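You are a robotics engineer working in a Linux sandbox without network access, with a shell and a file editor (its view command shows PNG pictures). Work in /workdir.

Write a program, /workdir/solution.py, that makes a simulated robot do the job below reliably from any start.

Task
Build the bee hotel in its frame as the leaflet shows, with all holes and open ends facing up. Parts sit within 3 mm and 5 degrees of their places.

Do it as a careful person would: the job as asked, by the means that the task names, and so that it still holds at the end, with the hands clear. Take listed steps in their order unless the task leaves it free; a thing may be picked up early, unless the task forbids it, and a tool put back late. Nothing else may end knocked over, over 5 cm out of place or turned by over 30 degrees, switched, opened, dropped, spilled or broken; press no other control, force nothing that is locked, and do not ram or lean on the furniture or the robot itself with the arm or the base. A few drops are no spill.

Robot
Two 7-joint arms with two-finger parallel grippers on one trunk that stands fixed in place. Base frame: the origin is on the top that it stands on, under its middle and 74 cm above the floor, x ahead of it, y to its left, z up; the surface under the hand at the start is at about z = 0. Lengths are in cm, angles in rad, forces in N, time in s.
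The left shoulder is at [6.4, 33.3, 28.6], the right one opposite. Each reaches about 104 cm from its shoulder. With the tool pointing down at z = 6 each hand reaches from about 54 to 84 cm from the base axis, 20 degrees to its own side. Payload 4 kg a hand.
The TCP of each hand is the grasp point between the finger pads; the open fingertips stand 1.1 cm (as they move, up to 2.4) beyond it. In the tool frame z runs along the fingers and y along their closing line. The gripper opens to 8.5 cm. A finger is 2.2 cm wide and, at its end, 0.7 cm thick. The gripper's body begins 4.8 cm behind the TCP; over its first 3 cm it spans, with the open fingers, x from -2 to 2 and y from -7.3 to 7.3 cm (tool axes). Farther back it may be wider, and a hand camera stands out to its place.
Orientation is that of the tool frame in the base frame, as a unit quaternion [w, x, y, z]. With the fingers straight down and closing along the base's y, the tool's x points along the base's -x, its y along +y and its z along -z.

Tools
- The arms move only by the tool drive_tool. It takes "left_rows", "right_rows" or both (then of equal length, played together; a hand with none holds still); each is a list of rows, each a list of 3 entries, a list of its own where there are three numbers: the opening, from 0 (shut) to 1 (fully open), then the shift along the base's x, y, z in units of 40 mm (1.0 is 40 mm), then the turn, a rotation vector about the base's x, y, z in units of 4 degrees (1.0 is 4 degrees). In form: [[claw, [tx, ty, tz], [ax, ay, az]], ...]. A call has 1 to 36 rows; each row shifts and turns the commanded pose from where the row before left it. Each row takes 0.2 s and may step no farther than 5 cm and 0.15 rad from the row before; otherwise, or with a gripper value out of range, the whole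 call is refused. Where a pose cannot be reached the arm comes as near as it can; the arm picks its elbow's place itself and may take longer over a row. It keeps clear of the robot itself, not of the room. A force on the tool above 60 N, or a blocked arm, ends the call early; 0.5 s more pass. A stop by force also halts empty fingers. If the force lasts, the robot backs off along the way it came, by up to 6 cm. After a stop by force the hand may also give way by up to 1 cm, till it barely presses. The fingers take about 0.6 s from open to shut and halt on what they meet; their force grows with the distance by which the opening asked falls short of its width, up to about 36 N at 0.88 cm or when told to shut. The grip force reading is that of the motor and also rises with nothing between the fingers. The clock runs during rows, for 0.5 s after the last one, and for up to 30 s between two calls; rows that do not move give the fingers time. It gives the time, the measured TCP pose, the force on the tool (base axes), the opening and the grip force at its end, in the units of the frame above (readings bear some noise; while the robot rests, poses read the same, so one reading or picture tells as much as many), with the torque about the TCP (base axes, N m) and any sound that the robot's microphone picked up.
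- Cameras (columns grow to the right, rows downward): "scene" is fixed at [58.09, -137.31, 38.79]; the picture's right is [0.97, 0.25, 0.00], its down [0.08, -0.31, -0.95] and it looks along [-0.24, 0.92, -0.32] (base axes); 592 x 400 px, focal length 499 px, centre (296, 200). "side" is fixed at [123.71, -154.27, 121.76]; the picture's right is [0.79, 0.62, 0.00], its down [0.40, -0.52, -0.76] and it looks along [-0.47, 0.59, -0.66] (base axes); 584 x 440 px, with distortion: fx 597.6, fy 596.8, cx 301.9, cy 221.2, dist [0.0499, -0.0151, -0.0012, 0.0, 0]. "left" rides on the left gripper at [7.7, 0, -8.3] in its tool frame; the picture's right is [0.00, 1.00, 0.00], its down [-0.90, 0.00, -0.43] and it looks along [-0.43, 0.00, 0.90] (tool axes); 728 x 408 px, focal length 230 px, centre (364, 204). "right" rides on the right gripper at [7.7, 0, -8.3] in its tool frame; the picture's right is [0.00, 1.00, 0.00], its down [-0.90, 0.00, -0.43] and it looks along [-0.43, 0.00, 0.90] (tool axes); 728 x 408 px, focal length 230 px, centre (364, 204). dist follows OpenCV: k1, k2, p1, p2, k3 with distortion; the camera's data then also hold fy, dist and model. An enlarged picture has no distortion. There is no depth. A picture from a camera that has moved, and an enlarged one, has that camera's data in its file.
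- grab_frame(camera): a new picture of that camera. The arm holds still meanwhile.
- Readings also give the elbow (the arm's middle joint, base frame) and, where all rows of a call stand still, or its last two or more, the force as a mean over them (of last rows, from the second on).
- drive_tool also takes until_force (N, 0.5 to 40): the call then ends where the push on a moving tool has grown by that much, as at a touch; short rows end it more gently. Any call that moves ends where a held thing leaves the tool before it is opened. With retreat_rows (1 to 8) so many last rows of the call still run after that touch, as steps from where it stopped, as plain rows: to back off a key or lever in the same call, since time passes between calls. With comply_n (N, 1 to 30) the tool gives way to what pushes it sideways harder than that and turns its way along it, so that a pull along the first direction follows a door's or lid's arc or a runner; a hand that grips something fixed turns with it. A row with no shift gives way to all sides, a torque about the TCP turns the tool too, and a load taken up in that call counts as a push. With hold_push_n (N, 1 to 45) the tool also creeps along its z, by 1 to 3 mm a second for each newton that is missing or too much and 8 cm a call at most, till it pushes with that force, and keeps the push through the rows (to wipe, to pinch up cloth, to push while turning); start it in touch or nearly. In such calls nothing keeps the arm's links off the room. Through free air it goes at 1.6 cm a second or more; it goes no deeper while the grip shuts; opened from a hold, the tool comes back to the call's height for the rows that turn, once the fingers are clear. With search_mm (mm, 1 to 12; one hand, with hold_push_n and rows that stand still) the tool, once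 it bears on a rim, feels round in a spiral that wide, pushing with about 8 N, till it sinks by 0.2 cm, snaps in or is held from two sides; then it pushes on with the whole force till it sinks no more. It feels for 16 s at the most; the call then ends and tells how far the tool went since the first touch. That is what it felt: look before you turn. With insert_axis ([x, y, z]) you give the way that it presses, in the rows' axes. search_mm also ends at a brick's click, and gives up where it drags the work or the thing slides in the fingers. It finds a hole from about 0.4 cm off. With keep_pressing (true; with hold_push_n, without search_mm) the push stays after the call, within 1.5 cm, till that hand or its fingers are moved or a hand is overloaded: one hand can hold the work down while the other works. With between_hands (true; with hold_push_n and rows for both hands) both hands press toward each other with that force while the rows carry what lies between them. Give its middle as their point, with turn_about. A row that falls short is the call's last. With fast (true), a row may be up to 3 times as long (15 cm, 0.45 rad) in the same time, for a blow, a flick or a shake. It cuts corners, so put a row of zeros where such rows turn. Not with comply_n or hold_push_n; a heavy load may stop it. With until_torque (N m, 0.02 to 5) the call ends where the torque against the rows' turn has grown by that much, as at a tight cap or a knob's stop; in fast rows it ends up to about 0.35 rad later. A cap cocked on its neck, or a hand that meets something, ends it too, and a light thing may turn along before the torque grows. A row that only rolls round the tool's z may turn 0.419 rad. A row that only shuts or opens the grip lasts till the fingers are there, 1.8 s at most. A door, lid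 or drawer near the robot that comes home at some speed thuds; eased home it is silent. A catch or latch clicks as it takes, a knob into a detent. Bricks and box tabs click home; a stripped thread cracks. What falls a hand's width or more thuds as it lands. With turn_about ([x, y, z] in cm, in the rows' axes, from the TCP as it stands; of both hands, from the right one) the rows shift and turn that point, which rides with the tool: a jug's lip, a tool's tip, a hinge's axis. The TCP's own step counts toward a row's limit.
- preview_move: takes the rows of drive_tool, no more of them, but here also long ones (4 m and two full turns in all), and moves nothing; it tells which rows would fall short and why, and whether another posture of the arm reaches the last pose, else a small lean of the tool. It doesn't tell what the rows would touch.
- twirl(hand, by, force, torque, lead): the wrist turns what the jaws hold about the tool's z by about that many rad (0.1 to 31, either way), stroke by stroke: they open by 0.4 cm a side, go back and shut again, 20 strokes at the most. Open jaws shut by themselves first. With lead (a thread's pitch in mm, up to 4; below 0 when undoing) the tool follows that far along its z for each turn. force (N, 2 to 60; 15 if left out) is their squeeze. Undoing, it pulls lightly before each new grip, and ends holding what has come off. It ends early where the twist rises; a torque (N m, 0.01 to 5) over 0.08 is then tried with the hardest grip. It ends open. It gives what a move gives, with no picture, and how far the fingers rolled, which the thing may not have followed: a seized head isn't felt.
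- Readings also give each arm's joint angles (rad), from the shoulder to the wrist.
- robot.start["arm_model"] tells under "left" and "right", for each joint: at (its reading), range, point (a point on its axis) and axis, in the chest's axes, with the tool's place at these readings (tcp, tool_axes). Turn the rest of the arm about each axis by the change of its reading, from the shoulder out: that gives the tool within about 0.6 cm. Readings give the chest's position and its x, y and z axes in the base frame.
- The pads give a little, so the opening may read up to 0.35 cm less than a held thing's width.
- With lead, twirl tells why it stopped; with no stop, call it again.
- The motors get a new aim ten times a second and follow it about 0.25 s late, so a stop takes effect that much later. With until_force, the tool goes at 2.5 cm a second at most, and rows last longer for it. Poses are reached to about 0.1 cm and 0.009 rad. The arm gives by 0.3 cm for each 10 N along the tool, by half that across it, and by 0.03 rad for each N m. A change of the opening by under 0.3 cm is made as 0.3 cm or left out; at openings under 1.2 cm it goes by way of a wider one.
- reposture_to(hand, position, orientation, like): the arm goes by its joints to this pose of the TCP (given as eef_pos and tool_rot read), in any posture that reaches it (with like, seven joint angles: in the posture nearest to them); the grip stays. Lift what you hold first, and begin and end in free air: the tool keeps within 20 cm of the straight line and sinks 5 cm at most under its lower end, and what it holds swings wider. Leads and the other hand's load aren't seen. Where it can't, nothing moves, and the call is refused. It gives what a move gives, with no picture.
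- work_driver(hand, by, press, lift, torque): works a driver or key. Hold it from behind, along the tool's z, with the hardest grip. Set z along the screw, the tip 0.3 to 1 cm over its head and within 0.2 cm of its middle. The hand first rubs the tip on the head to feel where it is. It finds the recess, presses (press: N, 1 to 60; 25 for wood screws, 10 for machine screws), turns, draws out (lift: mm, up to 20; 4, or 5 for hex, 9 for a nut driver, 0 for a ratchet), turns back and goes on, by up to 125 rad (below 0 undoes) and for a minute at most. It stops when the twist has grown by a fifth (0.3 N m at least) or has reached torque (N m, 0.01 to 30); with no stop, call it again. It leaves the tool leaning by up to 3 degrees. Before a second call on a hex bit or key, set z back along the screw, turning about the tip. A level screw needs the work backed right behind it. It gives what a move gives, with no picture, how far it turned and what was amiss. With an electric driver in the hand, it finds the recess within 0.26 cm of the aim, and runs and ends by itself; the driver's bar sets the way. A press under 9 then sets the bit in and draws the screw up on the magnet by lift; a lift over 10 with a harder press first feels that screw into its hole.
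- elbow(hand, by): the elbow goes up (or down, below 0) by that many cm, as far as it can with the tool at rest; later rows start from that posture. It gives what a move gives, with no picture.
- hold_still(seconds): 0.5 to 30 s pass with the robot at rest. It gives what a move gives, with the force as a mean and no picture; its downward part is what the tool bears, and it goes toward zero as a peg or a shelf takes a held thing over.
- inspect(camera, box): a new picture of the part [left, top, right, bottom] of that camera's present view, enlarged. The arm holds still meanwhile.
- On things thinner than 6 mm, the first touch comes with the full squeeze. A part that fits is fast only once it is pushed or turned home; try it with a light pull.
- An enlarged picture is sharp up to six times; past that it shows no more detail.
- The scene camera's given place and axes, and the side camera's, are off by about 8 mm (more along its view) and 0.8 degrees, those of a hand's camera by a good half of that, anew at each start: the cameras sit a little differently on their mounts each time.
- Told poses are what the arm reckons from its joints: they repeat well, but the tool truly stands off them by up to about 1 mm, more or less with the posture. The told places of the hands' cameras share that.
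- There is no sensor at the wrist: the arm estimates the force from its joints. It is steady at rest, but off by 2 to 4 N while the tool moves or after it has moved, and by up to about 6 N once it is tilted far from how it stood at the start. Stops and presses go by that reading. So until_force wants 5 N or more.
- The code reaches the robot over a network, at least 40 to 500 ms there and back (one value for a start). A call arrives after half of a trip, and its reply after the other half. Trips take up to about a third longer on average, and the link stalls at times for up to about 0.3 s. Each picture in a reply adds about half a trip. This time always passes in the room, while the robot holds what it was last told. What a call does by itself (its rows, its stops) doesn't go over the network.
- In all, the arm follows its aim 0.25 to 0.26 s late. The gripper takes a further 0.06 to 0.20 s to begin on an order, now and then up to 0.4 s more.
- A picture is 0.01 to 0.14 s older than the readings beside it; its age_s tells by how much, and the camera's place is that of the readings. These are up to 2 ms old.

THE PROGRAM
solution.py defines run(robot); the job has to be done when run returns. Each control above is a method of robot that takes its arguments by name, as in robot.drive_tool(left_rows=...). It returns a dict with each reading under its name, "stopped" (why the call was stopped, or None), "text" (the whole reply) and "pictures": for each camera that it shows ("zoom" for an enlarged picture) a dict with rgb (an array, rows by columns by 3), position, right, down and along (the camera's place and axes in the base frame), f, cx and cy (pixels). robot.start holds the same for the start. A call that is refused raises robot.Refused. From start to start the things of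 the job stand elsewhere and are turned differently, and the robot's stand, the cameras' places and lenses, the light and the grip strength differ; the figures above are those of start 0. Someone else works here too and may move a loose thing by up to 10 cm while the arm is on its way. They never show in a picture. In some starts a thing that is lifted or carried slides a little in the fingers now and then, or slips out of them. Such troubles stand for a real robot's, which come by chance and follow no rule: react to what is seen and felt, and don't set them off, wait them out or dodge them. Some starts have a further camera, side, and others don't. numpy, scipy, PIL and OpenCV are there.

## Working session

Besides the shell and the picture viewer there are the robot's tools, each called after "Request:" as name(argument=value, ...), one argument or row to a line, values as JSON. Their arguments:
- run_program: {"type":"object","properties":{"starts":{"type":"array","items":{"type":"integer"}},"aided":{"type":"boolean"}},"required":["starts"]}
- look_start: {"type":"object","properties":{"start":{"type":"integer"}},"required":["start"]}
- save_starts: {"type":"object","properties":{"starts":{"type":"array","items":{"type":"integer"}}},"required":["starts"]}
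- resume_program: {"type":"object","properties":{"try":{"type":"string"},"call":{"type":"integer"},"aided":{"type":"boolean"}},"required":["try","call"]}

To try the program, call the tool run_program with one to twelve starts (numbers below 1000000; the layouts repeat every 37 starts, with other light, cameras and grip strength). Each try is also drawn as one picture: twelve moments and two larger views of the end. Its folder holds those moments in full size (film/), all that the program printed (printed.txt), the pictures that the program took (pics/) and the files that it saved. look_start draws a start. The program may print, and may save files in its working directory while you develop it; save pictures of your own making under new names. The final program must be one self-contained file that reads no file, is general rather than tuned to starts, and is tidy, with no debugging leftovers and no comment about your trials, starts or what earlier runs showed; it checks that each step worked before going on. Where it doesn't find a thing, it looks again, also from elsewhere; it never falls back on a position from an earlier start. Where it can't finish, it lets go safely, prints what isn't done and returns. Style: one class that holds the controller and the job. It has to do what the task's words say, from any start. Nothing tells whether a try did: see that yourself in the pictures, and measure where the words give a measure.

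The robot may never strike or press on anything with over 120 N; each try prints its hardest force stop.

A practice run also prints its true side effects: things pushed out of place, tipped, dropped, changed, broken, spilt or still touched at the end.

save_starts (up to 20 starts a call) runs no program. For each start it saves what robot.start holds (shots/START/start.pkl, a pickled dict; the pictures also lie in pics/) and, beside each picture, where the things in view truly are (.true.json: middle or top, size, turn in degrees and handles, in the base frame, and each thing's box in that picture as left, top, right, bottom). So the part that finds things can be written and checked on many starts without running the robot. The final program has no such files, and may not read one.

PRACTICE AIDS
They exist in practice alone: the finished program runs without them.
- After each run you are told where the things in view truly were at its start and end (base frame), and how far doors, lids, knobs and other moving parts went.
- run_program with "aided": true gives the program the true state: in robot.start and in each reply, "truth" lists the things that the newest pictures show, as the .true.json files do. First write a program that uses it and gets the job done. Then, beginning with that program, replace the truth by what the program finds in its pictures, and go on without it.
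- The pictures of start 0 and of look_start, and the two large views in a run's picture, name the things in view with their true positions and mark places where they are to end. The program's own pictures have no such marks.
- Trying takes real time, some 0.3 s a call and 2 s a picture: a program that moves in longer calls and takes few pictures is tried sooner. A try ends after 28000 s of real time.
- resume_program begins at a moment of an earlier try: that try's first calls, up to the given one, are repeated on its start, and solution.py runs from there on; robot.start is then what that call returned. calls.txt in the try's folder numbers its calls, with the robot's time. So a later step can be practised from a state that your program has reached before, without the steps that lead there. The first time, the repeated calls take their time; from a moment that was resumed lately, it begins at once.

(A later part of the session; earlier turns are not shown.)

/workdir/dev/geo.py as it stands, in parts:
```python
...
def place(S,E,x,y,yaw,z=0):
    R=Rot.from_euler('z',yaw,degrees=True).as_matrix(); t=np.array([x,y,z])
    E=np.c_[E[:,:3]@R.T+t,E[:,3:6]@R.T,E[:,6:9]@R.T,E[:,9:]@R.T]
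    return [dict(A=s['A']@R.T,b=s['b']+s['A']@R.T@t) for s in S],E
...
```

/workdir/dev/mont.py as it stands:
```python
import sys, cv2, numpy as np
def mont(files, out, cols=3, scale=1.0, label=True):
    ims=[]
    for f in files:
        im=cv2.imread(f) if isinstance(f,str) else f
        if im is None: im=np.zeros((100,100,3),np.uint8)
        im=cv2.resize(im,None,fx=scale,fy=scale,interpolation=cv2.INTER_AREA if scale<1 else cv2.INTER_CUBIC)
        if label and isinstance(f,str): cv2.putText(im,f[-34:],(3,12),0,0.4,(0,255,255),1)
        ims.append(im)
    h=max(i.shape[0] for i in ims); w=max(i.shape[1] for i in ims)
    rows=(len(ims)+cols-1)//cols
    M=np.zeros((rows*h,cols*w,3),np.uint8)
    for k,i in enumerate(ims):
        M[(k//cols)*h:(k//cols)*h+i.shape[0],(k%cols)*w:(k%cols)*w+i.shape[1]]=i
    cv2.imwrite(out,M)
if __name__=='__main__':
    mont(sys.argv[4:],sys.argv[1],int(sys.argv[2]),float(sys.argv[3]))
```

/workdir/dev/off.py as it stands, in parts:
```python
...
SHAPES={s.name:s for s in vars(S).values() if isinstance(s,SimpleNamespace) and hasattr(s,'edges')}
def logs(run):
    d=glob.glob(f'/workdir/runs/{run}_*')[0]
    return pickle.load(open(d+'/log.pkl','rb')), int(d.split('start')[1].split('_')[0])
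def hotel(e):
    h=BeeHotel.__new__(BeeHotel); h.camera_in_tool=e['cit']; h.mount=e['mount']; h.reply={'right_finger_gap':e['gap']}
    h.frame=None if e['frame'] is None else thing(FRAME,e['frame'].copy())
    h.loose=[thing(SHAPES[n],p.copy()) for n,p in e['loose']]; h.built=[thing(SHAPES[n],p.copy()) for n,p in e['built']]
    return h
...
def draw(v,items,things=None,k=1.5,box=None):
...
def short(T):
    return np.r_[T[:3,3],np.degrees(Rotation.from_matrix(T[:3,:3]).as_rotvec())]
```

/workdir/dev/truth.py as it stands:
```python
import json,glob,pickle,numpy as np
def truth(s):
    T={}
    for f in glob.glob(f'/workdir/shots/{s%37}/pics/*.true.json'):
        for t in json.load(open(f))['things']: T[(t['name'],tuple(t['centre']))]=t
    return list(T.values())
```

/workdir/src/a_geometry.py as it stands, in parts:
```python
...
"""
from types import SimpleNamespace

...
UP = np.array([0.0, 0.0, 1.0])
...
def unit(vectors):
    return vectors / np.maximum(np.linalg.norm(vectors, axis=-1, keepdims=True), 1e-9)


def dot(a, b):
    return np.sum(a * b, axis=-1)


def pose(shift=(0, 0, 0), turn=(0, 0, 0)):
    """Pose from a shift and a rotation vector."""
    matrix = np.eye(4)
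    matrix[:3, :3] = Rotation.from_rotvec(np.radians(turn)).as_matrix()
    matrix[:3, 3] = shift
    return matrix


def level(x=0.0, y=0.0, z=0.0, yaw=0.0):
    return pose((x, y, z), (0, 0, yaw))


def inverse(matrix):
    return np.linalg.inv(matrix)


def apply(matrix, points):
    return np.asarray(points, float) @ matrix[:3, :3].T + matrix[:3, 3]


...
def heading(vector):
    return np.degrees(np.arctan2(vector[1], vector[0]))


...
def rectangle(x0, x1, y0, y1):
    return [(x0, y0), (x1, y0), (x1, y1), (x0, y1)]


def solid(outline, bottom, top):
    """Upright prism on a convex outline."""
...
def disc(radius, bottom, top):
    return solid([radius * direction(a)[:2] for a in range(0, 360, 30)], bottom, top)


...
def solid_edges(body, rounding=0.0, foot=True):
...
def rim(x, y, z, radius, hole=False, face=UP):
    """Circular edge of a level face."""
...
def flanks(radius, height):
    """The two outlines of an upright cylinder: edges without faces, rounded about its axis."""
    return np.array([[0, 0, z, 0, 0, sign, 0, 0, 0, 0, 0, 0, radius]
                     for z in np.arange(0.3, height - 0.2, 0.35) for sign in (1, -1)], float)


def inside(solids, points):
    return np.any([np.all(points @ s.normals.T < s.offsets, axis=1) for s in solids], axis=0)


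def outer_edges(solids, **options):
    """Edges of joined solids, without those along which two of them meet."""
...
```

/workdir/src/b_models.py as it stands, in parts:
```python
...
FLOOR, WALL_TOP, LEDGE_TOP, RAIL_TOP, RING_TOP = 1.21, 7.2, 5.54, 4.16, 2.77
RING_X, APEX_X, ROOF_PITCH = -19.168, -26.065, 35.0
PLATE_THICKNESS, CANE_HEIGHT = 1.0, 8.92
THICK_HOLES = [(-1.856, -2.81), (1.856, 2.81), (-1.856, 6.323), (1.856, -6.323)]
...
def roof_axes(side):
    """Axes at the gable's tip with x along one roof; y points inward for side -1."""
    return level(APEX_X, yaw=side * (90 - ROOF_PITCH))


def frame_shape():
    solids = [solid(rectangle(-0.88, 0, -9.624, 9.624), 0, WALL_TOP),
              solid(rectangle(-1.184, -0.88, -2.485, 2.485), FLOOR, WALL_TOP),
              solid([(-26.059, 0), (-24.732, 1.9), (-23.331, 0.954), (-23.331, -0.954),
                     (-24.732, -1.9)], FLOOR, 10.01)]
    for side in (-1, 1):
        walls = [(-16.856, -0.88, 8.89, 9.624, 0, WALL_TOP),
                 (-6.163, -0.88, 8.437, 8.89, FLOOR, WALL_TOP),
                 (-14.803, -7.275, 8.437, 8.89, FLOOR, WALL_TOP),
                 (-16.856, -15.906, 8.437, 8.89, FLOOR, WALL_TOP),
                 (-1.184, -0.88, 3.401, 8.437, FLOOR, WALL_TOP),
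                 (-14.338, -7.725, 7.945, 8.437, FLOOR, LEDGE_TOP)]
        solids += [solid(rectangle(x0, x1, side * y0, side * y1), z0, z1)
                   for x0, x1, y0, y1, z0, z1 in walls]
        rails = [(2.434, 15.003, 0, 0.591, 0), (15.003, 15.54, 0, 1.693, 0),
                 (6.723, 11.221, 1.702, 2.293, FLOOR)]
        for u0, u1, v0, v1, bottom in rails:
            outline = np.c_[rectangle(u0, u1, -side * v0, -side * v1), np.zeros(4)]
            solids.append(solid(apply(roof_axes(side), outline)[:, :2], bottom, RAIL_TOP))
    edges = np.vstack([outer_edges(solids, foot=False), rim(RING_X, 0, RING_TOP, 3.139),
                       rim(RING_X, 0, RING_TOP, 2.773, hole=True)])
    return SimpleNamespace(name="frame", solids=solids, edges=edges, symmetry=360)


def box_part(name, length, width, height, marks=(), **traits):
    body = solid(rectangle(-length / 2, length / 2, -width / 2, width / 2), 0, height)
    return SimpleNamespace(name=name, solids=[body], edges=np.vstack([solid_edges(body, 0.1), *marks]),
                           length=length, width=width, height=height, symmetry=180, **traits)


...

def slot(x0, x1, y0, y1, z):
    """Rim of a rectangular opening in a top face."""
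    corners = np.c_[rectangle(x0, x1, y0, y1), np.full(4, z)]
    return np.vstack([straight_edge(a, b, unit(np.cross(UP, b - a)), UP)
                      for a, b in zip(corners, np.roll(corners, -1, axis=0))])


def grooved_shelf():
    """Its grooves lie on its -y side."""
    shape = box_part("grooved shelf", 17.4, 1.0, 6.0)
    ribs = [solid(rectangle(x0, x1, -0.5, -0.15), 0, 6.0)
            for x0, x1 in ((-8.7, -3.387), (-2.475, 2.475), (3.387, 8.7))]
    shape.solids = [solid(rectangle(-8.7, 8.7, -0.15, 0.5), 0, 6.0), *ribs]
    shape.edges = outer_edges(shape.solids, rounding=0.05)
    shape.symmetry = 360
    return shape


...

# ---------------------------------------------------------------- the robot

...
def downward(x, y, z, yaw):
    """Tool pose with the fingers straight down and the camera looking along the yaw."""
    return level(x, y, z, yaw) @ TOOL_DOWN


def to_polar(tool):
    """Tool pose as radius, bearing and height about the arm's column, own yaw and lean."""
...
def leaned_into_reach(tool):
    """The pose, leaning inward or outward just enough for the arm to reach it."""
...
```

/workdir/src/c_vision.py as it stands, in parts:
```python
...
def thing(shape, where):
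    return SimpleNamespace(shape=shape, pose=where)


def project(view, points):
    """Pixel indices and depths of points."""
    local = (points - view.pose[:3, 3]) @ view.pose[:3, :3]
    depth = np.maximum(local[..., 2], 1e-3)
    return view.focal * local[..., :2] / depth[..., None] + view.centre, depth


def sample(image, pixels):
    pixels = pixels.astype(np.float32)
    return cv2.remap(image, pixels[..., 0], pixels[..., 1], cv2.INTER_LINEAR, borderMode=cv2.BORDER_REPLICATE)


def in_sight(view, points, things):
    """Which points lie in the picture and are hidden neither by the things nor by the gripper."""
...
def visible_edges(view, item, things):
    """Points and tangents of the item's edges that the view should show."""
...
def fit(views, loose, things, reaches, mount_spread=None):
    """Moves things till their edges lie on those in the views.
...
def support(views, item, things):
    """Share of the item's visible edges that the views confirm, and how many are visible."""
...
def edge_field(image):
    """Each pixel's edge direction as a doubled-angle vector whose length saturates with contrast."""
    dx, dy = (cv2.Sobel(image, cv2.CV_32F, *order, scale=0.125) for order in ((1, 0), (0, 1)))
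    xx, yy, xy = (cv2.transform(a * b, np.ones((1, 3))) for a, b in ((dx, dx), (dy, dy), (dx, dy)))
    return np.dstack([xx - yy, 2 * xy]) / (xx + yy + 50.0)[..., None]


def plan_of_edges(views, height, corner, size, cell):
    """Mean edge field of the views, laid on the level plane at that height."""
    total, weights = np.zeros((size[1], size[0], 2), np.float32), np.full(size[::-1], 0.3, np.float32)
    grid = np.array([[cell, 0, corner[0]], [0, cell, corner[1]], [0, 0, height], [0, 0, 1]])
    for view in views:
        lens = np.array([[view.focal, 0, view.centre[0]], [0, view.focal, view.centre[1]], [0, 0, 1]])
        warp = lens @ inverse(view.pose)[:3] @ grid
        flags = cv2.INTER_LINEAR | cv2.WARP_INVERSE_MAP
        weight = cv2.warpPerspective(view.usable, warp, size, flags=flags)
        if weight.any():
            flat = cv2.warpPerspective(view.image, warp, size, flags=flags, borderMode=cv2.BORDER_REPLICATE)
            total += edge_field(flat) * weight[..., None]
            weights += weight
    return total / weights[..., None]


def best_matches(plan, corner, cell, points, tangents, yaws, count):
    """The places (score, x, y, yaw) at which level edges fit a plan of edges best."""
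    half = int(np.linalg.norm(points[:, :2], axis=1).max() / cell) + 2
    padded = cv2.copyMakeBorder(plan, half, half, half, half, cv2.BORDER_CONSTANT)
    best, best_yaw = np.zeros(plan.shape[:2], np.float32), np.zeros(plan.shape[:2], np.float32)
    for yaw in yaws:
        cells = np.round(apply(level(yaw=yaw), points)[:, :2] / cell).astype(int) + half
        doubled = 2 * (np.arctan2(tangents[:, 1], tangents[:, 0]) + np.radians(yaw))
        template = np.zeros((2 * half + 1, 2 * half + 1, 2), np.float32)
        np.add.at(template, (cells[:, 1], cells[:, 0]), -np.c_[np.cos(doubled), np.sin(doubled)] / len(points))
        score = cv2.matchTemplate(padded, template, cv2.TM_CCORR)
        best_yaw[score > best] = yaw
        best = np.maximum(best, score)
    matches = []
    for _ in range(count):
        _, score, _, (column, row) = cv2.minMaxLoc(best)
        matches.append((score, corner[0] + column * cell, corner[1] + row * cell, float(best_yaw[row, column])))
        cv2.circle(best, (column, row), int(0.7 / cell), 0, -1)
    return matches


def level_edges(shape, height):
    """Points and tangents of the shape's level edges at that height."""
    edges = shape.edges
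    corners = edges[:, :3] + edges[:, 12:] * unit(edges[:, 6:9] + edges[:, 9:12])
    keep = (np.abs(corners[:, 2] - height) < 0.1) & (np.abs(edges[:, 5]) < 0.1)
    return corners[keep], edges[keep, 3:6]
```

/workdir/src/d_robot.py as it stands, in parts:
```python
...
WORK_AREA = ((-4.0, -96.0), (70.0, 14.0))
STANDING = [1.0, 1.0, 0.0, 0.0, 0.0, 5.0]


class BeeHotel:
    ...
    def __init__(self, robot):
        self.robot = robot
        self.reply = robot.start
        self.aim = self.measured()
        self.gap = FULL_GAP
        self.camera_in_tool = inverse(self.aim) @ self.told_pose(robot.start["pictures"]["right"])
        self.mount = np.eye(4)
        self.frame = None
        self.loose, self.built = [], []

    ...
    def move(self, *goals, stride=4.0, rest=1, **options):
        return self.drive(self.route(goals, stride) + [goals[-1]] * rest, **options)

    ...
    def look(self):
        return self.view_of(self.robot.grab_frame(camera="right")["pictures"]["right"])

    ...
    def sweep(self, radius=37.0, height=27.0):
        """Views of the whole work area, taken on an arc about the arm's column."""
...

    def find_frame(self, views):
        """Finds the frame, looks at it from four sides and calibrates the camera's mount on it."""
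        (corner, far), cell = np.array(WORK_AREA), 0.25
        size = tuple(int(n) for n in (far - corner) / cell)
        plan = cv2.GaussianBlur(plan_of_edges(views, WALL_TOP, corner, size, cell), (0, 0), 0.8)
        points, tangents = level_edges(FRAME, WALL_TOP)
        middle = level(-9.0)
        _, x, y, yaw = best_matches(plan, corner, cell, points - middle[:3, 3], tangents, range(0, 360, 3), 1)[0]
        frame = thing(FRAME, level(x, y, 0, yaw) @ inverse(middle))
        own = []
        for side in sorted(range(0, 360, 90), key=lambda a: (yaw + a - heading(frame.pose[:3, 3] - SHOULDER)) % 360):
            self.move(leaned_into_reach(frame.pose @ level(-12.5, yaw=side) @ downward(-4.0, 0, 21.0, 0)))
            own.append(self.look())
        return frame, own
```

View /workdir/dev/m1.png

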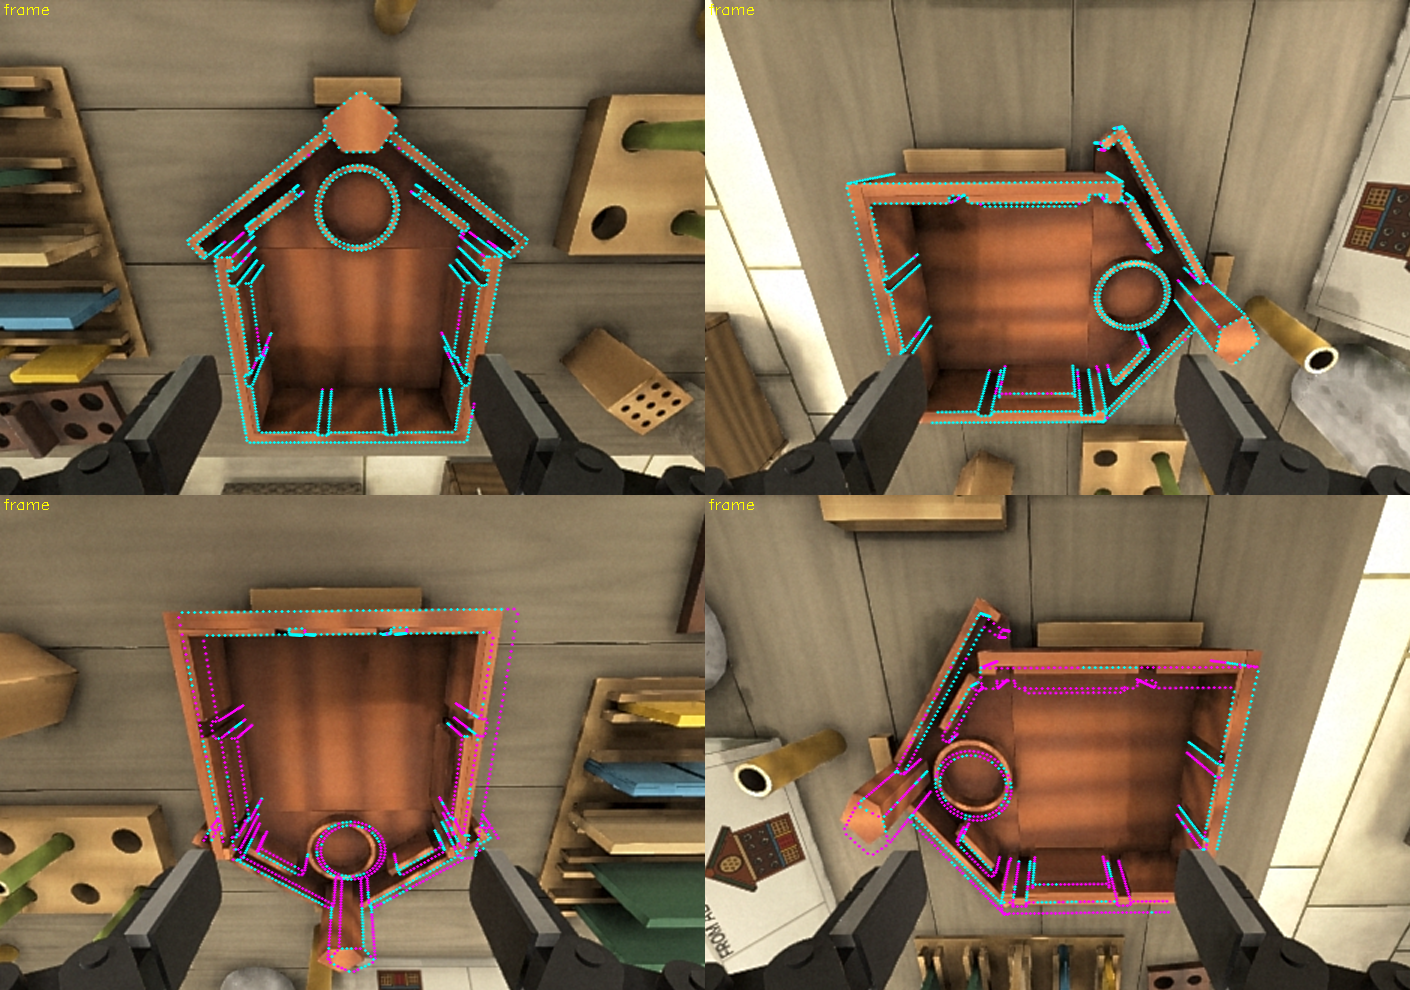

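```bash
cd /workdir; python3 - <<'E'
s=open('src/c_vision.py').read()
s=s.replace('''def plan_of_edges(''','''def scan(view, item, things, about, ranges):
    """Moves the item to the best of a grid of poses; ranges are shifts and turns in the axes of about."""
    points, tangents = visible_edges(view, item, things)
    if len(points) < 10:
        return
    sparse = slice(None, None, len(points) // 400 + 1)
    points, tangents = points[sparse], tangents[sparse]
    along = unit(project(view, points + 0.01 * tangents)[0] - project(view, points)[0])
    doubled = -np.c_[along[:, 0] ** 2 - along[:, 1] ** 2, 2 * along[:, 0] * along[:, 1]]
    moves = np.stack(np.meshgrid(*ranges), axis=-1).reshape(-1, 6)
    turns = Rotation.from_rotvec(np.radians(moves[:, 3:])).as_matrix()
    moved = apply(about, apply(inverse(about), points) @ turns.transpose(0, 2, 1) + moves[:, None, :3])
    field = cv2.GaussianBlur(edge_field(view.image), (0, 0), 1.0)
    best = moves[dot(sample(field, project(view, moved)[0]), doubled).mean(axis=1).argmax()]
    item.pose = about @ pose(best[:3], best[3:]) @ inverse(about) @ item.pose


def span(limit, step):
    count = round(limit / step)
    return np.arange(-count, count + 1) * step


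def tint(views, item, things):
    """The item's colour as the logarithms of red and of blue over green."""
    points = apply(item.pose, item.shape.skin)
    others = [t for t in things if t is not item]
    colours = [sample(view.image, project(view, points)[0][None])[0][in_sight(view, points, others)] for view in views]
    if not sum(map(len, colours)):
        return np.full(2, 9.0)
    red, green, blue = np.median(np.vstack(colours), axis=0) + 1
    return np.log([red / green, blue / green])


def best_views(views, point, count):
    """The views that show a point nearest and most steeply."""
    merits = [sample(view.usable, project(view, point)[0][None, None])[0, 0] * in_sight(view, point[None], [])[0]
              / np.linalg.norm(view.pose[:3, 3] - point) for view in views]
    return [views[i] for i in np.argsort(merits)[::-1][:count] if merits[i] > 0.002]


def plan_of_edges(''')
s=s[:s.index('def best_matches')]+'''def best_matches(plan, corner, cell, points, tangents, yaws):
    """Yields the places (x, y, yaw) at which level edges fit a plan of edges, best first."""
    half = int(np.linalg.norm(points[:, :2], axis=1).max() / cell) + 2
    size = [cv2.getOptimalDFTSize(n + half) for n in plan.shape[:2]]
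    padded = np.zeros((*size, 2), np.float32)
    padded[:plan.shape[0], :plan.shape[1]] = plan
    spectrum = cv2.dft(padded)
    best, best_yaw = np.zeros(size, np.float32), np.zeros(size, np.float32)
    for yaw in yaws:
        cells = np.round(apply(level(yaw=yaw), points)[:, :2] / cell).astype(int)
        doubled = 2 * (np.arctan2(tangents[:, 1], tangents[:, 0]) + np.radians(yaw))
        template = np.zeros_like(padded)
        np.add.at(template, (cells[:, 1], cells[:, 0]), -np.c_[np.cos(doubled), np.sin(doubled)] / len(points))
        score = cv2.idft(cv2.mulSpectrums(spectrum, cv2.dft(template), 0, conjB=True), flags=cv2.DFT_SCALE)[..., 0]
        best_yaw[score > best] = yaw
        best = np.maximum(best, score)
    while True:
        _, score, _, (column, row) = cv2.minMaxLoc(best)
        if score < 0.2:
            return
        yield corner[0] + column * cell, corner[1] + row * cell, float(best_yaw[row, column])
        cv2.circle(best, (column, row), int(0.7 / cell), 0, -1)


'''+s[s.index('def level_edges'):]
open('src/c_vision.py','w').write(s)

s=open('src/b_models.py').read()
s=s.replace('''    return SimpleNamespace(name="frame", solids=solids, edges=edges, symmetry=360)''','''    skin = [(x, y, WALL_TOP) for x in range(-16, 0) for y in (-9.25, 9.25)]
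    return SimpleNamespace(name="frame", solids=solids, edges=edges, skin=skin, tint=(0.6, -0.42))''')
a=s.index('def box_part'); b=s.index('def slot')
s=s[:a]+'''def part_shape(name, solids, edges, length, width, height, **traits):
    """Of the traits, tint is the colour, depth how far down the fingers grip, symmetry the
    least turn that leaves the part as it was, and seat the height at which it stands ready."""
    skin = [(x * length, 0, z * height) for x in (-0.3, -0.1, 0.1, 0.3) for z in (0.45, 0.6, 0.75)]
    traits = {"skin": skin, "top": height, "depth": 2.2, "symmetry": 180, "seat": 0.0, **traits}
    return SimpleNamespace(name=name, solids=solids, edges=np.vstack(edges),
                           length=length, width=width, height=height, **traits)


def box_part(name, length, width, height, marks=(), **traits):
    body = solid(rectangle(-length / 2, length / 2, -width / 2, width / 2), 0, height)
    return part_shape(name, [body], [solid_edges(body, 0.1), *marks], length, width, height, **traits)


def round_part(name, radius, height, marks, **traits):
    edges = [flanks(radius, height), rim(0, 0, 0, radius, face=-UP), *marks]
    return part_shape(name, [disc(radius, 0, height)], edges, 2 * radius, 2 * radius, height, symmetry=0, **traits)


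'''+s[b:]
a=s.index('def grooved_shelf'); b=s.index('# ---------------------------------------------------------------- the robot')
s=s[:a]+'''def grooved_shelf(**traits):
    """Its grooves lie on its -y side."""
    solids = [solid(rectangle(x0, x1, y0, y1), 0, 6.0) for x0, x1, y0, y1 in (
        (-8.7, 8.7, -0.15, 0.5), (-8.7, -3.387, -0.5, -0.15), (-2.475, 2.475, -0.5, -0.15), (3.387, 8.7, -0.5, -0.15))]
    return part_shape("grooved shelf", solids, [outer_edges(solids, rounding=0.05)], 17.4, 1.0, 6.0,
                      symmetry=360, **traits)


def cane_plate(**traits):
    """Its length and width are those of its handle."""
    holes = [rim(x, y, PLATE_THICKNESS, radius, hole=True)
             for places, radius in ((THICK_HOLES, 1.262), (THIN_HOLES, 0.911)) for x, y in places]
    solids = [solid(rectangle(-3.695, 3.695, -8.32, 8.32), 0, PLATE_THICKNESS),
              solid(rectangle(-2.945, 2.945, -0.57, 0.57), PLATE_THICKNESS, 3.37)]
    edges = [solid_edges(solids[0]), solid_edges(solids[1], 0.1, foot=False), *holes]
    skin = [(x, y, PLATE_THICKNESS) for x in (-3.4, 0, 3.4) for y in range(-7, 8, 2)]
    return part_shape("cane plate", solids, edges, 5.89, 1.14, 3.37, skin=skin, top=PLATE_THICKNESS, **traits)


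def cane(name, radius, **traits):
    marks = [rim(0, 0, CANE_HEIGHT, radius - 0.09), rim(0, 0, CANE_HEIGHT, radius - 0.32, hole=True)]
    return round_part(name, radius, CANE_HEIGHT, marks, **traits)


FRAME = frame_shape()
GROOVED_SHELF = grooved_shelf(tint=(-0.36, 0.08), seat=RACK_FLOOR)
PLAIN_SHELF = box_part("plain shelf", 17.4, 1.0, 6.0, tint=(0.18, -0.4), seat=RACK_FLOOR, depth=1.8)
DIVIDER = box_part("divider", 5.4, 0.8, 6.0, tint=(0.24, -1.03), seat=RACK_FLOOR)
DRILLED_BLOCK = box_part("drilled block", 4.8, 4.85, 7.4, tint=(0.27, -0.48), depth=1.3, marks=[
    rim(1.404 * i, 1.404 * j, 7.4, 0.38, hole=True) for i in (-1, 0, 1) for j in (-1, 0, 1)])
LACEWING_BLOCK = box_part("lacewing block", 4.85, 4.8, 7.4, tint=(0.9, -0.23), depth=1.3, marks=[
    slot(x - 0.343, x + 0.343, -1.7, 1.7, 7.4) for x in (-1.005, 1.005)])
CANE_PLATE = cane_plate(tint=(0.25, -0.2), depth=2.0)
THICK_CANE = cane("thick cane", 1.19, tint=(0.26, -0.82))
THIN_CANE = cane("thin cane", 0.84, tint=(-0.03, -0.8))
LOG = round_part("log", 2.687, 7.855, tint=(0.13, -0.28), depth=1.8, marks=[
    rim(0, 0, 7.855, 2.687), rim(0, 0, 7.855, 0.332, hole=True)])
ROOF = box_part("roof board", 12.5, 1.0, 8.8, tint=(-0.3, -0.27), seat=RACK_FLOOR)


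def leaflet():
    """The steps in order: part, place in the frame, and the height at which it enters that place."""
    steps = [(GROOVED_SHELF, level(-6.719, 0, FLOOR, 90), WALL_TOP),
             (PLAIN_SHELF, level(-15.355, 0, FLOOR, 90), WALL_TOP)]
    steps += [(DIVIDER, level(-3.70, y, FLOOR), WALL_TOP) for y in (-2.943, 2.943)]
    steps += [(DRILLED_BLOCK, level(-3.70, y, FLOOR), WALL_TOP) for y in (-5.89, 5.89)]
    steps += [(LACEWING_BLOCK, level(-3.70, 0, FLOOR, 90), WALL_TOP),
              (CANE_PLATE, level(PLATE_X, 0, LEDGE_TOP), WALL_TOP)]
    steps += [(shape, level(PLATE_X + x, y, FLOOR, 90), LEDGE_TOP + PLATE_THICKNESS)
              for shape, holes in ((THICK_CANE, THICK_HOLES), (THIN_CANE, THIN_HOLES)) for x, y in holes]
    steps += [(LOG, level(RING_X, 0, FLOOR), RING_TOP)]
    steps += [(ROOF, roof_axes(side) @ level(8.662, -side * 1.147, FLOOR), RAIL_TOP) for side in (-1, 1)]
    return [SimpleNamespace(shape=shape, place=place, entry=entry, part=None) for shape, place, entry in steps]


'''+s[b:]
s=s.replace("RING_X, APEX_X, ROOF_PITCH = -19.168, -26.065, 35.0\nPLATE_THICKNESS, CANE_HEIGHT = 1.0, 8.92","PLATE_X, RING_X, APEX_X, ROOF_PITCH = -11.037, -19.168, -26.065, 35.0\nRACK_FLOOR, PLATE_THICKNESS, CANE_HEIGHT = 0.6, 1.0, 8.92")
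open('src/b_models.py','w').write(s)

s=open('src/d_robot.py').read()
s=s[:s.index('    def find_frame')]+'''    def things(self):
        return [self.frame, *self.built, *self.loose]

    def calibrate(self, views, items, reaches):
        """Fits the things and the camera's mount to the views together."""
        loose = [(item, standing(item.shape)) for item in items]
        self.mount = self.mount @ fit(views, loose, items, reaches, MOUNT_SPREAD)

    def spot_frame(self, views):
        """The frame's rough pose, or None."""
        (corner, far), cell = np.array(WORK_AREA), 0.25
        size = tuple(int(n) for n in (far - corner) / cell)
        plan = cv2.GaussianBlur(plan_of_edges(views, WALL_TOP, corner, size, cell), (0, 0), 0.8)
        points, tangents = level_edges(FRAME, WALL_TOP)
        for x, y, yaw in best_matches(plan, corner, cell, points - FRAME_MIDDLE[:3, 3], tangents, range(0, 360, 3)):
            return level(x, y, 0, yaw) @ inverse(FRAME_MIDDLE)
        return None

    def circle_frame(self, rough):
        """Views of the frame from its four sides."""
        views = []
        tools = [rough @ FRAME_MIDDLE @ level(yaw=side) @ downward(-4.0, 0, 21.0, 0) for side in range(0, 360, 90)]
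        for tool in sorted(tools, key=lambda t: to_polar(t)[3]):
            self.move(leaned_into_reach(tool))
            views.append(self.look())
        return views

    def measure_frame(self, rough, close, wide):
        """Calibrates the camera's mount on the frame; tells whether the views then agree."""
        middles = []
        for view in close:
            seen = thing(FRAME, rough)
            scan(view, seen, [], rough @ FRAME_MIDDLE, [span(2.0, 0.2), span(2.0, 0.2), span(1.2, 0.6), 0, 0, span(2, 2)])
            fit([view], [(seen, [1, 1, 1, 0.3, 0.3, 3])], [], (0.4, 0.3, 0.2))
            middles.append((seen.pose @ FRAME_MIDDLE)[:3, 3])
        middle = np.mean(middles, axis=0) * (1, 1, 0)
        shift = pose(np.mean([(middle - m) @ view.pose[:3, :3] for m, view in zip(middles, close)], axis=0))
        self.frame = thing(FRAME, level(*middle, heading(seen.pose[:, 0])) @ inverse(FRAME_MIDDLE))
        self.mount = self.mount @ shift
        for view in close + wide:
            view.pose = view.pose @ shift
        self.calibrate(close + wide, [self.frame], (0.4, 0.3, 0.2, 0.15, 0.1))
        self.cast = tint(close, self.frame, []) - FRAME.tint
        return min(support([view], self.frame, [])[0] for view in close) > 0.7

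    def candidates(self, views, shape, area, count):
        """Up to count standing parts of that shape that the views may show in the area."""
        corner, cell = np.array(area[0]), 0.15
        size = tuple(int(n) for n in (area[1] - corner) / cell)
        plan = plan_of_edges(views, shape.seat + shape.top, corner, size, cell)
        points, tangents = level_edges(shape, shape.top)
        yaws = np.arange(0, 180, 24 / np.linalg.norm(points[:, :2], axis=1).max()) if shape.symmetry else [0]
        fixed, found = [self.frame, *self.built], []
        for x, y, yaw in islice(best_matches(plan, corner, cell, points, tangents, yaws), 80):
            near = best_views(views, np.array([x, y, shape.seat + shape.top]), 4)
            items = [thing(shape, level(x, y, shape.seat, yaw + turn)) for turn in range(0, max(shape.symmetry, 1), 180)]
            off_tint = np.linalg.norm(tint(near, items[0], fixed) - self.cast - shape.tint)
            if off_tint > 0.3 or any(overlap(items[0], other) for other in fixed):
                continue
            for item in items:
                fit(near, [(item, standing(shape))], fixed, (0.3, 0.2, 0.12))
                item.merit = support(near, item, fixed)[0] - 0.8 * max(0.0, off_tint - 0.08)
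            found.append(max(items, key=lambda i: i.merit))
            if len(found) == count:
                break
        return found

    def missing(self, shape):
        """How many parts of that shape are neither built in nor known to stand somewhere."""
        return sum(step.shape is shape for step in self.steps) - sum(t.shape is shape for t in self.built + self.loose)

    def find_parts(self, views, area=WORK_AREA):
        """Adds to the loose parts those missing ones that the views show in the area."""
        shapes = {step.shape.name: step.shape for step in self.steps if self.missing(step.shape)}.values()
        found = [item for shape in shapes for item in self.candidates(views, shape, area, self.missing(shape) + 5)]
        for item in sorted(found, key=lambda i: -i.merit):
            if item.merit > 0.55 and self.missing(item.shape) and not any(overlap(item, t) for t in self.loose):
                self.loose.append(item)

    def survey(self):
        """Finds the frame and the parts, and calibrates the camera on them."""
        for radius in (37.0, 44.0, 32.0):
            wide = self.sweep(radius)
            rough = self.spot_frame(wide)
            if rough is None:
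                continue
            close = self.circle_frame(rough)
            if self.measure_frame(rough, close, wide):
                self.find_parts(close + wide)
                self.calibrate(close + wide, self.things(), (0.2, 0.15, 0.1))
                return
            self.mount = np.eye(4)
        raise RuntimeError("the frame was not found")
'''
s=s.replace('''STANDING = [1.0, 1.0, 0.0, 0.0, 0.0, 5.0]
''','''FRAME_MIDDLE = level(-12.0)
MOUNT_SPREAD = [0.5, 0.5, 0.5, 0.6, 0.6, 0.6]


def standing(shape):
    """Uncertainty of a thing that stands on a level face."""
    return [0.5, 0.5, 0.0, 0.0, 0.0, 0.0 if getattr(shape, "symmetry", 360) == 0 else 4.0]


def overlap(item, other):
    """Whether two things would take up the same room."""
    cores = [(a, b, apply(inverse(b.pose) @ a.pose, a.shape.skin)) for a, b in ((item, other), (other, item))]
    return any(inside(b.shape.solids, points).any() for _, b, points in cores)
''')
s=s.replace("        self.frame = None\n","        self.cast = np.zeros(2)\n        self.frame = None\n        self.steps = leaflet()\n")
open('src/d_robot.py','w').write(s)
s=open('src/a_geometry.py').read()
s=s.replace("from types import","from itertools import islice\nfrom types import")
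open('src/a_geometry.py','w').write(s)
s=open('dev/off.py').read()
s=s.replace("h.mount=e['mount'];","h.mount=e['mount']; h.steps=leaflet(); h.cast=e.get('cast',np.zeros(2));").replace("d=glob.glob(f'/workdir/runs/{run}_*')[0]","d=glob.glob(f'/workdir/runs/{run}'+('' if '_' in run else '_*'))[0]")
open('dev/off.py','w').write(s)
E
cat src/[a-dz]_*.py > solution.py
cat > dev/t2.py <<'E'
from off import *
for d in sorted(glob.glob('/workdir/runs/011_*'))[int(sys.argv[1]):int(sys.argv[2])]:
    L,s=logs(d.split('/')[-1]); V=[view(e) for e in L]; wide,close=V[:8],V[8:12]; h=hotel(L[0]); t0=time.time()
    rough=h.spot_frame(wide); t1=time.time(); ok=h.measure_frame(rough,close,wide); m1=short(h.mount); t2=time.time()
    h.find_parts(close+wide); t3=time.time(); h.calibrate(close+wide,h.things(),(0.2,0.15,0.1)); t4=time.time()
    print('start',s,ok,m1,short(h.mount),short(h.frame.pose)[[0,1,5]],'cast',h.cast,len(h.loose),np.diff([t0,t1,t2,t3,t4]).round(1))
    T=truth(s); o=[]
    for it in h.loose:
        tt=[t for t in T if t['name'].split()[0]==it.shape.name.split()[0] and np.hypot(*(np.array(t['centre'][:2])-it.pose[:2,3]))<1]
        e=np.linalg.norm(it.pose[:2,3]-tt[0]['centre'][:2]) if tt else None
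        o.append('%s %.2f'%(it.shape.name[:4],it.merit)+('(%.2f)'%e if tt else '@%d,%d'%tuple(it.pose[:2,3]))+(' yaw%.1f'%heading(it.pose[:,0]) if it.shape is GROOVED_SHELF else ''))
    print('   ',' '.join(o))
E
cd dev; export OMP_NUM_THREADS=1 OPENBLAS_NUM_THREADS=1; (python3 t2.py 0 4 > o1.txt 2>&1 & python3 t2.py 4 8 > o2.txt 2>&1; wait); cat o1.txt o2.txt
```

```text
start 11 True [-0.003  0.143 -0.402 -0.007  0.129 -0.102] [ 0.015  0.157 -0.402  0.005  0.099 -0.092] [ 53.181 -48.974   0.105] cast [-0.124  0.033] 19 [ 0.8  3.8 12.1  3.8]
    lace 0.95(0.03) dril 0.93(0.05) cane 0.92(0.30) dril 0.87(0.11) thic 0.87@44,-17 log 0.87@54,-15 groo 0.84(0.23) yaw90.0 roof 0.84(0.15) thic 0.83(0.02) thic 0.81(0.10) thic 0.81(0.07) thin 0.77(0.06) divi 0.77(0.23) plai 0.76(0.20) divi 0.76(0.27) thin 0.75(0.08) thin 0.72(0.05) roof 0.68(0.18) thin 0.64@35,-12
start 14 True [ 0.209  0.196  0.237 -0.026 -0.368 -0.404] [ 0.185  0.217  0.239 -0.005 -0.373 -0.401] [ 42.998 -54.048  -0.158] cast [-0.109 -0.028] 19 [ 1.5  2.  11.7  2.3]
    lace 0.96(0.09) thic 0.89(0.14) roof 0.89(0.18) thic 0.88(0.09) cane 0.87(0.15) dril 0.87(0.02) thic 0.86(0.04) log 0.83@48,-60 thic 0.81@1,-23 groo 0.76(0.15) yaw89.8 plai 0.74(0.15) dril 0.73(0.08) divi 0.72(0.13) thin 0.69@25,-17 thin 0.68(0.06) divi 0.66(0.17) roof 0.66(0.17) thin 0.65(0.08) thin 0.63(0.09)
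start 15 True [ 0.253  0.606  0.142  0.009 -0.075  0.21 ] [ 0.232  0.628  0.146  0.039 -0.078  0.211] [ 48.088 -44.019  -0.019] cast [-0.083 -0.053] 19 [ 0.5  2.6 12.4  2.6]
    lace 0.92(0.15) dril 0.90(0.12) thic 0.87(0.08) cane 0.85(0.19) thic 0.85(0.02) roof 0.84(0.07) dril 0.82(0.13) log 0.80@49,-10 divi 0.80(0.13) groo 0.78(0.11) yaw90.0 thic 0.78(0.02) plai 0.75(0.12) thic 0.75@13,-4 roof 0.74(0.12) divi 0.73(0.10) thin 0.69(0.06) thin 0.69(0.07) thin 0.69(0.06) thin 0.66@30,-7
start 16 True [ 0.173  0.171 -0.007  0.062  0.087  0.275] [ 0.152  0.188 -0.006  0.076  0.102  0.249] [ 48.111 -44.009   0.018] cast [-0.306  0.018] 13 [0.8 2.8 9.2 2.9]
    lace 0.96(0.13) cane 0.87(0.10) thic 0.82(0.10) dril 0.79(0.08) log 0.78@53,-47 thic 0.78(0.11) thic 0.67@41,-7 plai 0.64(0.13) divi 0.62(0.17) roof 0.61(0.13) thin 0.60(0.06) thin 0.59(0.08) thin 0.58(0.08)
start 2 True [ 0.17   0.083  0.9   -0.085 -0.052  0.286] [ 0.138  0.109  0.902 -0.044 -0.023  0.245] [ 43.061 -48.983   0.067] cast [-0.086 -0.088] 19 [ 1.   2.1 12.   2.4]
    roof 0.94(0.15) thic 0.93(0.09) cane 0.93(0.13) dril 0.92(0.14) dril 0.91(0.03) lace 0.90(0.08) log 0.86@51,-18 thic 0.85(0.09) thic 0.84@3,-23 groo 0.82(0.12) yaw90.0 thic 0.80(0.11) divi 0.76(0.10) thin 0.75(0.07) plai 0.74(0.09) divi 0.73(0.13) thin 0.73@24,-11 thin 0.69(0.09) thin 0.65(0.10) roof 0.64(0.11)
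start 3 True [ 0.534 -0.068  0.229  0.232  0.19   0.171] [ 0.517 -0.044  0.232  0.254  0.176  0.224] [ 53.091 -49.027  -0.015] cast [-0.149  0.048] 19 [0.8 2.3 8.3 2.5]
    lace 0.96(0.11) thic 0.92(0.12) dril 0.90(0.03) dril 0.89(0.06) cane 0.88(0.18) thic 0.87(0.03) thic 0.86(0.05) thic 0.83@24,-26 log 0.82@50,-15 thin 0.77(0.05) roof 0.76(0.11) groo 0.75(0.13) yaw90.0 divi 0.74(0.17) plai 0.74(0.13) roof 0.73(0.12) thin 0.72(0.02) thin 0.70(0.04) divi 0.68(0.13) thin 0.65@35,-12
start 4 True [-0.193  0.243  0.62  -0.056  0.344 -0.329] [-0.215  0.261  0.627 -0.03   0.329 -0.306] [ 53.067 -48.982   0.056] cast [-0.048  0.024] 19 [0.8 3.5 9.2 2.3]
    lace 0.94(0.10) thic 0.93@45,-31 cane 0.93(0.10) thic 0.91(0.11) dril 0.88(0.03) thic 0.87(0.12) dril 0.84(0.09) thic 0.83(0.13) log 0.83@48,-1 roof 0.83(0.10) groo 0.82(0.10) yaw90.0 roof 0.78(0.08) divi 0.76(0.11) divi 0.75(0.09) thin 0.74(0.06) thin 0.73(0.10) plai 0.73(0.07) thin 0.72(0.08) thin 0.61@34,-12
start 7 True [0.055 0.589 1.659 0.029 0.099 0.348] [0.009 0.602 1.666 0.036 0.154 0.296] [ 53.073 -49.017   0.041] cast [-0.104  0.027] 18 [ 1.5  3.7 12.6  3.4]
    thic 0.89@46,2 cane 0.89(0.22) dril 0.88(0.12) lace 0.87(0.04) thic 0.86(0.07) dril 0.86(0.08) thic 0.83(0.05) groo 0.82(0.12) yaw90.0 log 0.82@49,-29 roof 0.81(0.12) thin 0.79(0.04) thin 0.77(0.01) roof 0.77(0.14) divi 0.75(0.14) thic 0.73(0.03) thin 0.71(0.01) divi 0.70(0.16) plai 0.69(0.11)
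```

```bash
cd /workdir/dev; cat > t3.py <<'E'
from off import *
ims=[]; names=['grooved','plain','divider','drilled','lacewing','cane','thick','thin','roof']
print(names)
for d in sorted(glob.glob('/workdir/runs/011_*')):
    L,s=logs(d.split('/')[-1]); V=[view(e) for e in L]; wide,close=V[:8],V[8:12]; h=hotel(L[0])
    h.measure_frame(h.spot_frame(wide),close,wide); o=[tint(close,h.frame,[])]
    for n in names:
        t=[t for t in truth(s) if t['name'].startswith(n)][0]; sh=[v for k,v in SHAPES.items() if k.startswith(n)][0]
        it=thing(sh,level(*t['centre'][:2],sh.seat,t['yaw']+(90 if n=='cane' else 0))); o.append(tint(best_views(V,it.pose[:3,3]+[0,0,sh.top],4),it,[h.frame]))
    print(s,' '.join('[%.2f %.2f]'%tuple(a) for a in o))
    if s in(16,7):
        h.find_parts(close+wide)
        ims+=[draw(wide[i],h.loose,h.things(),1.2) for i in (1,5)]
mont(ims,'m1.png',2)
E
python3 t3.py
```

```text
['grooved', 'plain', 'divider', 'drilled', 'lacewing', 'cane', 'thick', 'thin', 'roof']
11 [0.48 -0.39] [-0.35 0.14] [0.16 -0.36] [0.24 -1.03] [0.30 -0.47] [0.90 -0.18] [0.21 -0.15] [0.22 -0.73] [-0.09 -0.72] [-0.30 -0.19]
14 [0.49 -0.45] [-0.34 0.09] [0.19 -0.35] [0.26 -1.16] [0.29 -0.48] [0.83 -0.22] [0.25 -0.22] [0.28 -0.81] [-0.02 -0.79] [-0.26 -0.28]
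15 [0.52 -0.47] [-0.35 0.06] [0.18 -0.43] [0.29 -1.13] [0.25 -0.49] [0.93 -0.31] [0.29 -0.23] [0.28 -0.88] [-0.02 -0.82] [-0.29 -0.31]
16 [0.29 -0.40] [-0.31 0.04] [0.12 -0.32] [0.25 -1.07] [0.25 -0.54] [0.86 -0.28] [0.10 -0.10] [0.22 -0.75] [-0.08 -0.79] [-0.30 -0.24]
2 [0.51 -0.51] [-0.32 0.02] [0.21 -0.44] [0.27 -1.19] [0.30 -0.51] [0.88 -0.29] [0.25 -0.23] [0.31 -0.97] [0.00 -0.89] [-0.26 -0.32]
3 [0.45 -0.37] [-0.37 0.16] [0.14 -0.32] [0.25 -1.05] [0.27 -0.42] [0.78 -0.15] [0.22 -0.13] [0.21 -0.69] [-0.07 -0.76] [-0.31 -0.21]
4 [0.55 -0.40] [-0.31 0.16] [0.24 -0.34] [0.29 -1.03] [0.32 -0.39] [0.86 -0.15] [0.27 -0.13] [0.30 -0.76] [0.01 -0.72] [-0.28 -0.21]
7 [0.50 -0.39] [-0.38 0.15] [0.18 -0.35] [0.25 -1.03] [0.32 -0.43] [0.97 -0.17] [0.25 -0.17] [0.20 -0.75] [-0.07 -0.76] [-0.32 -0.24]
```

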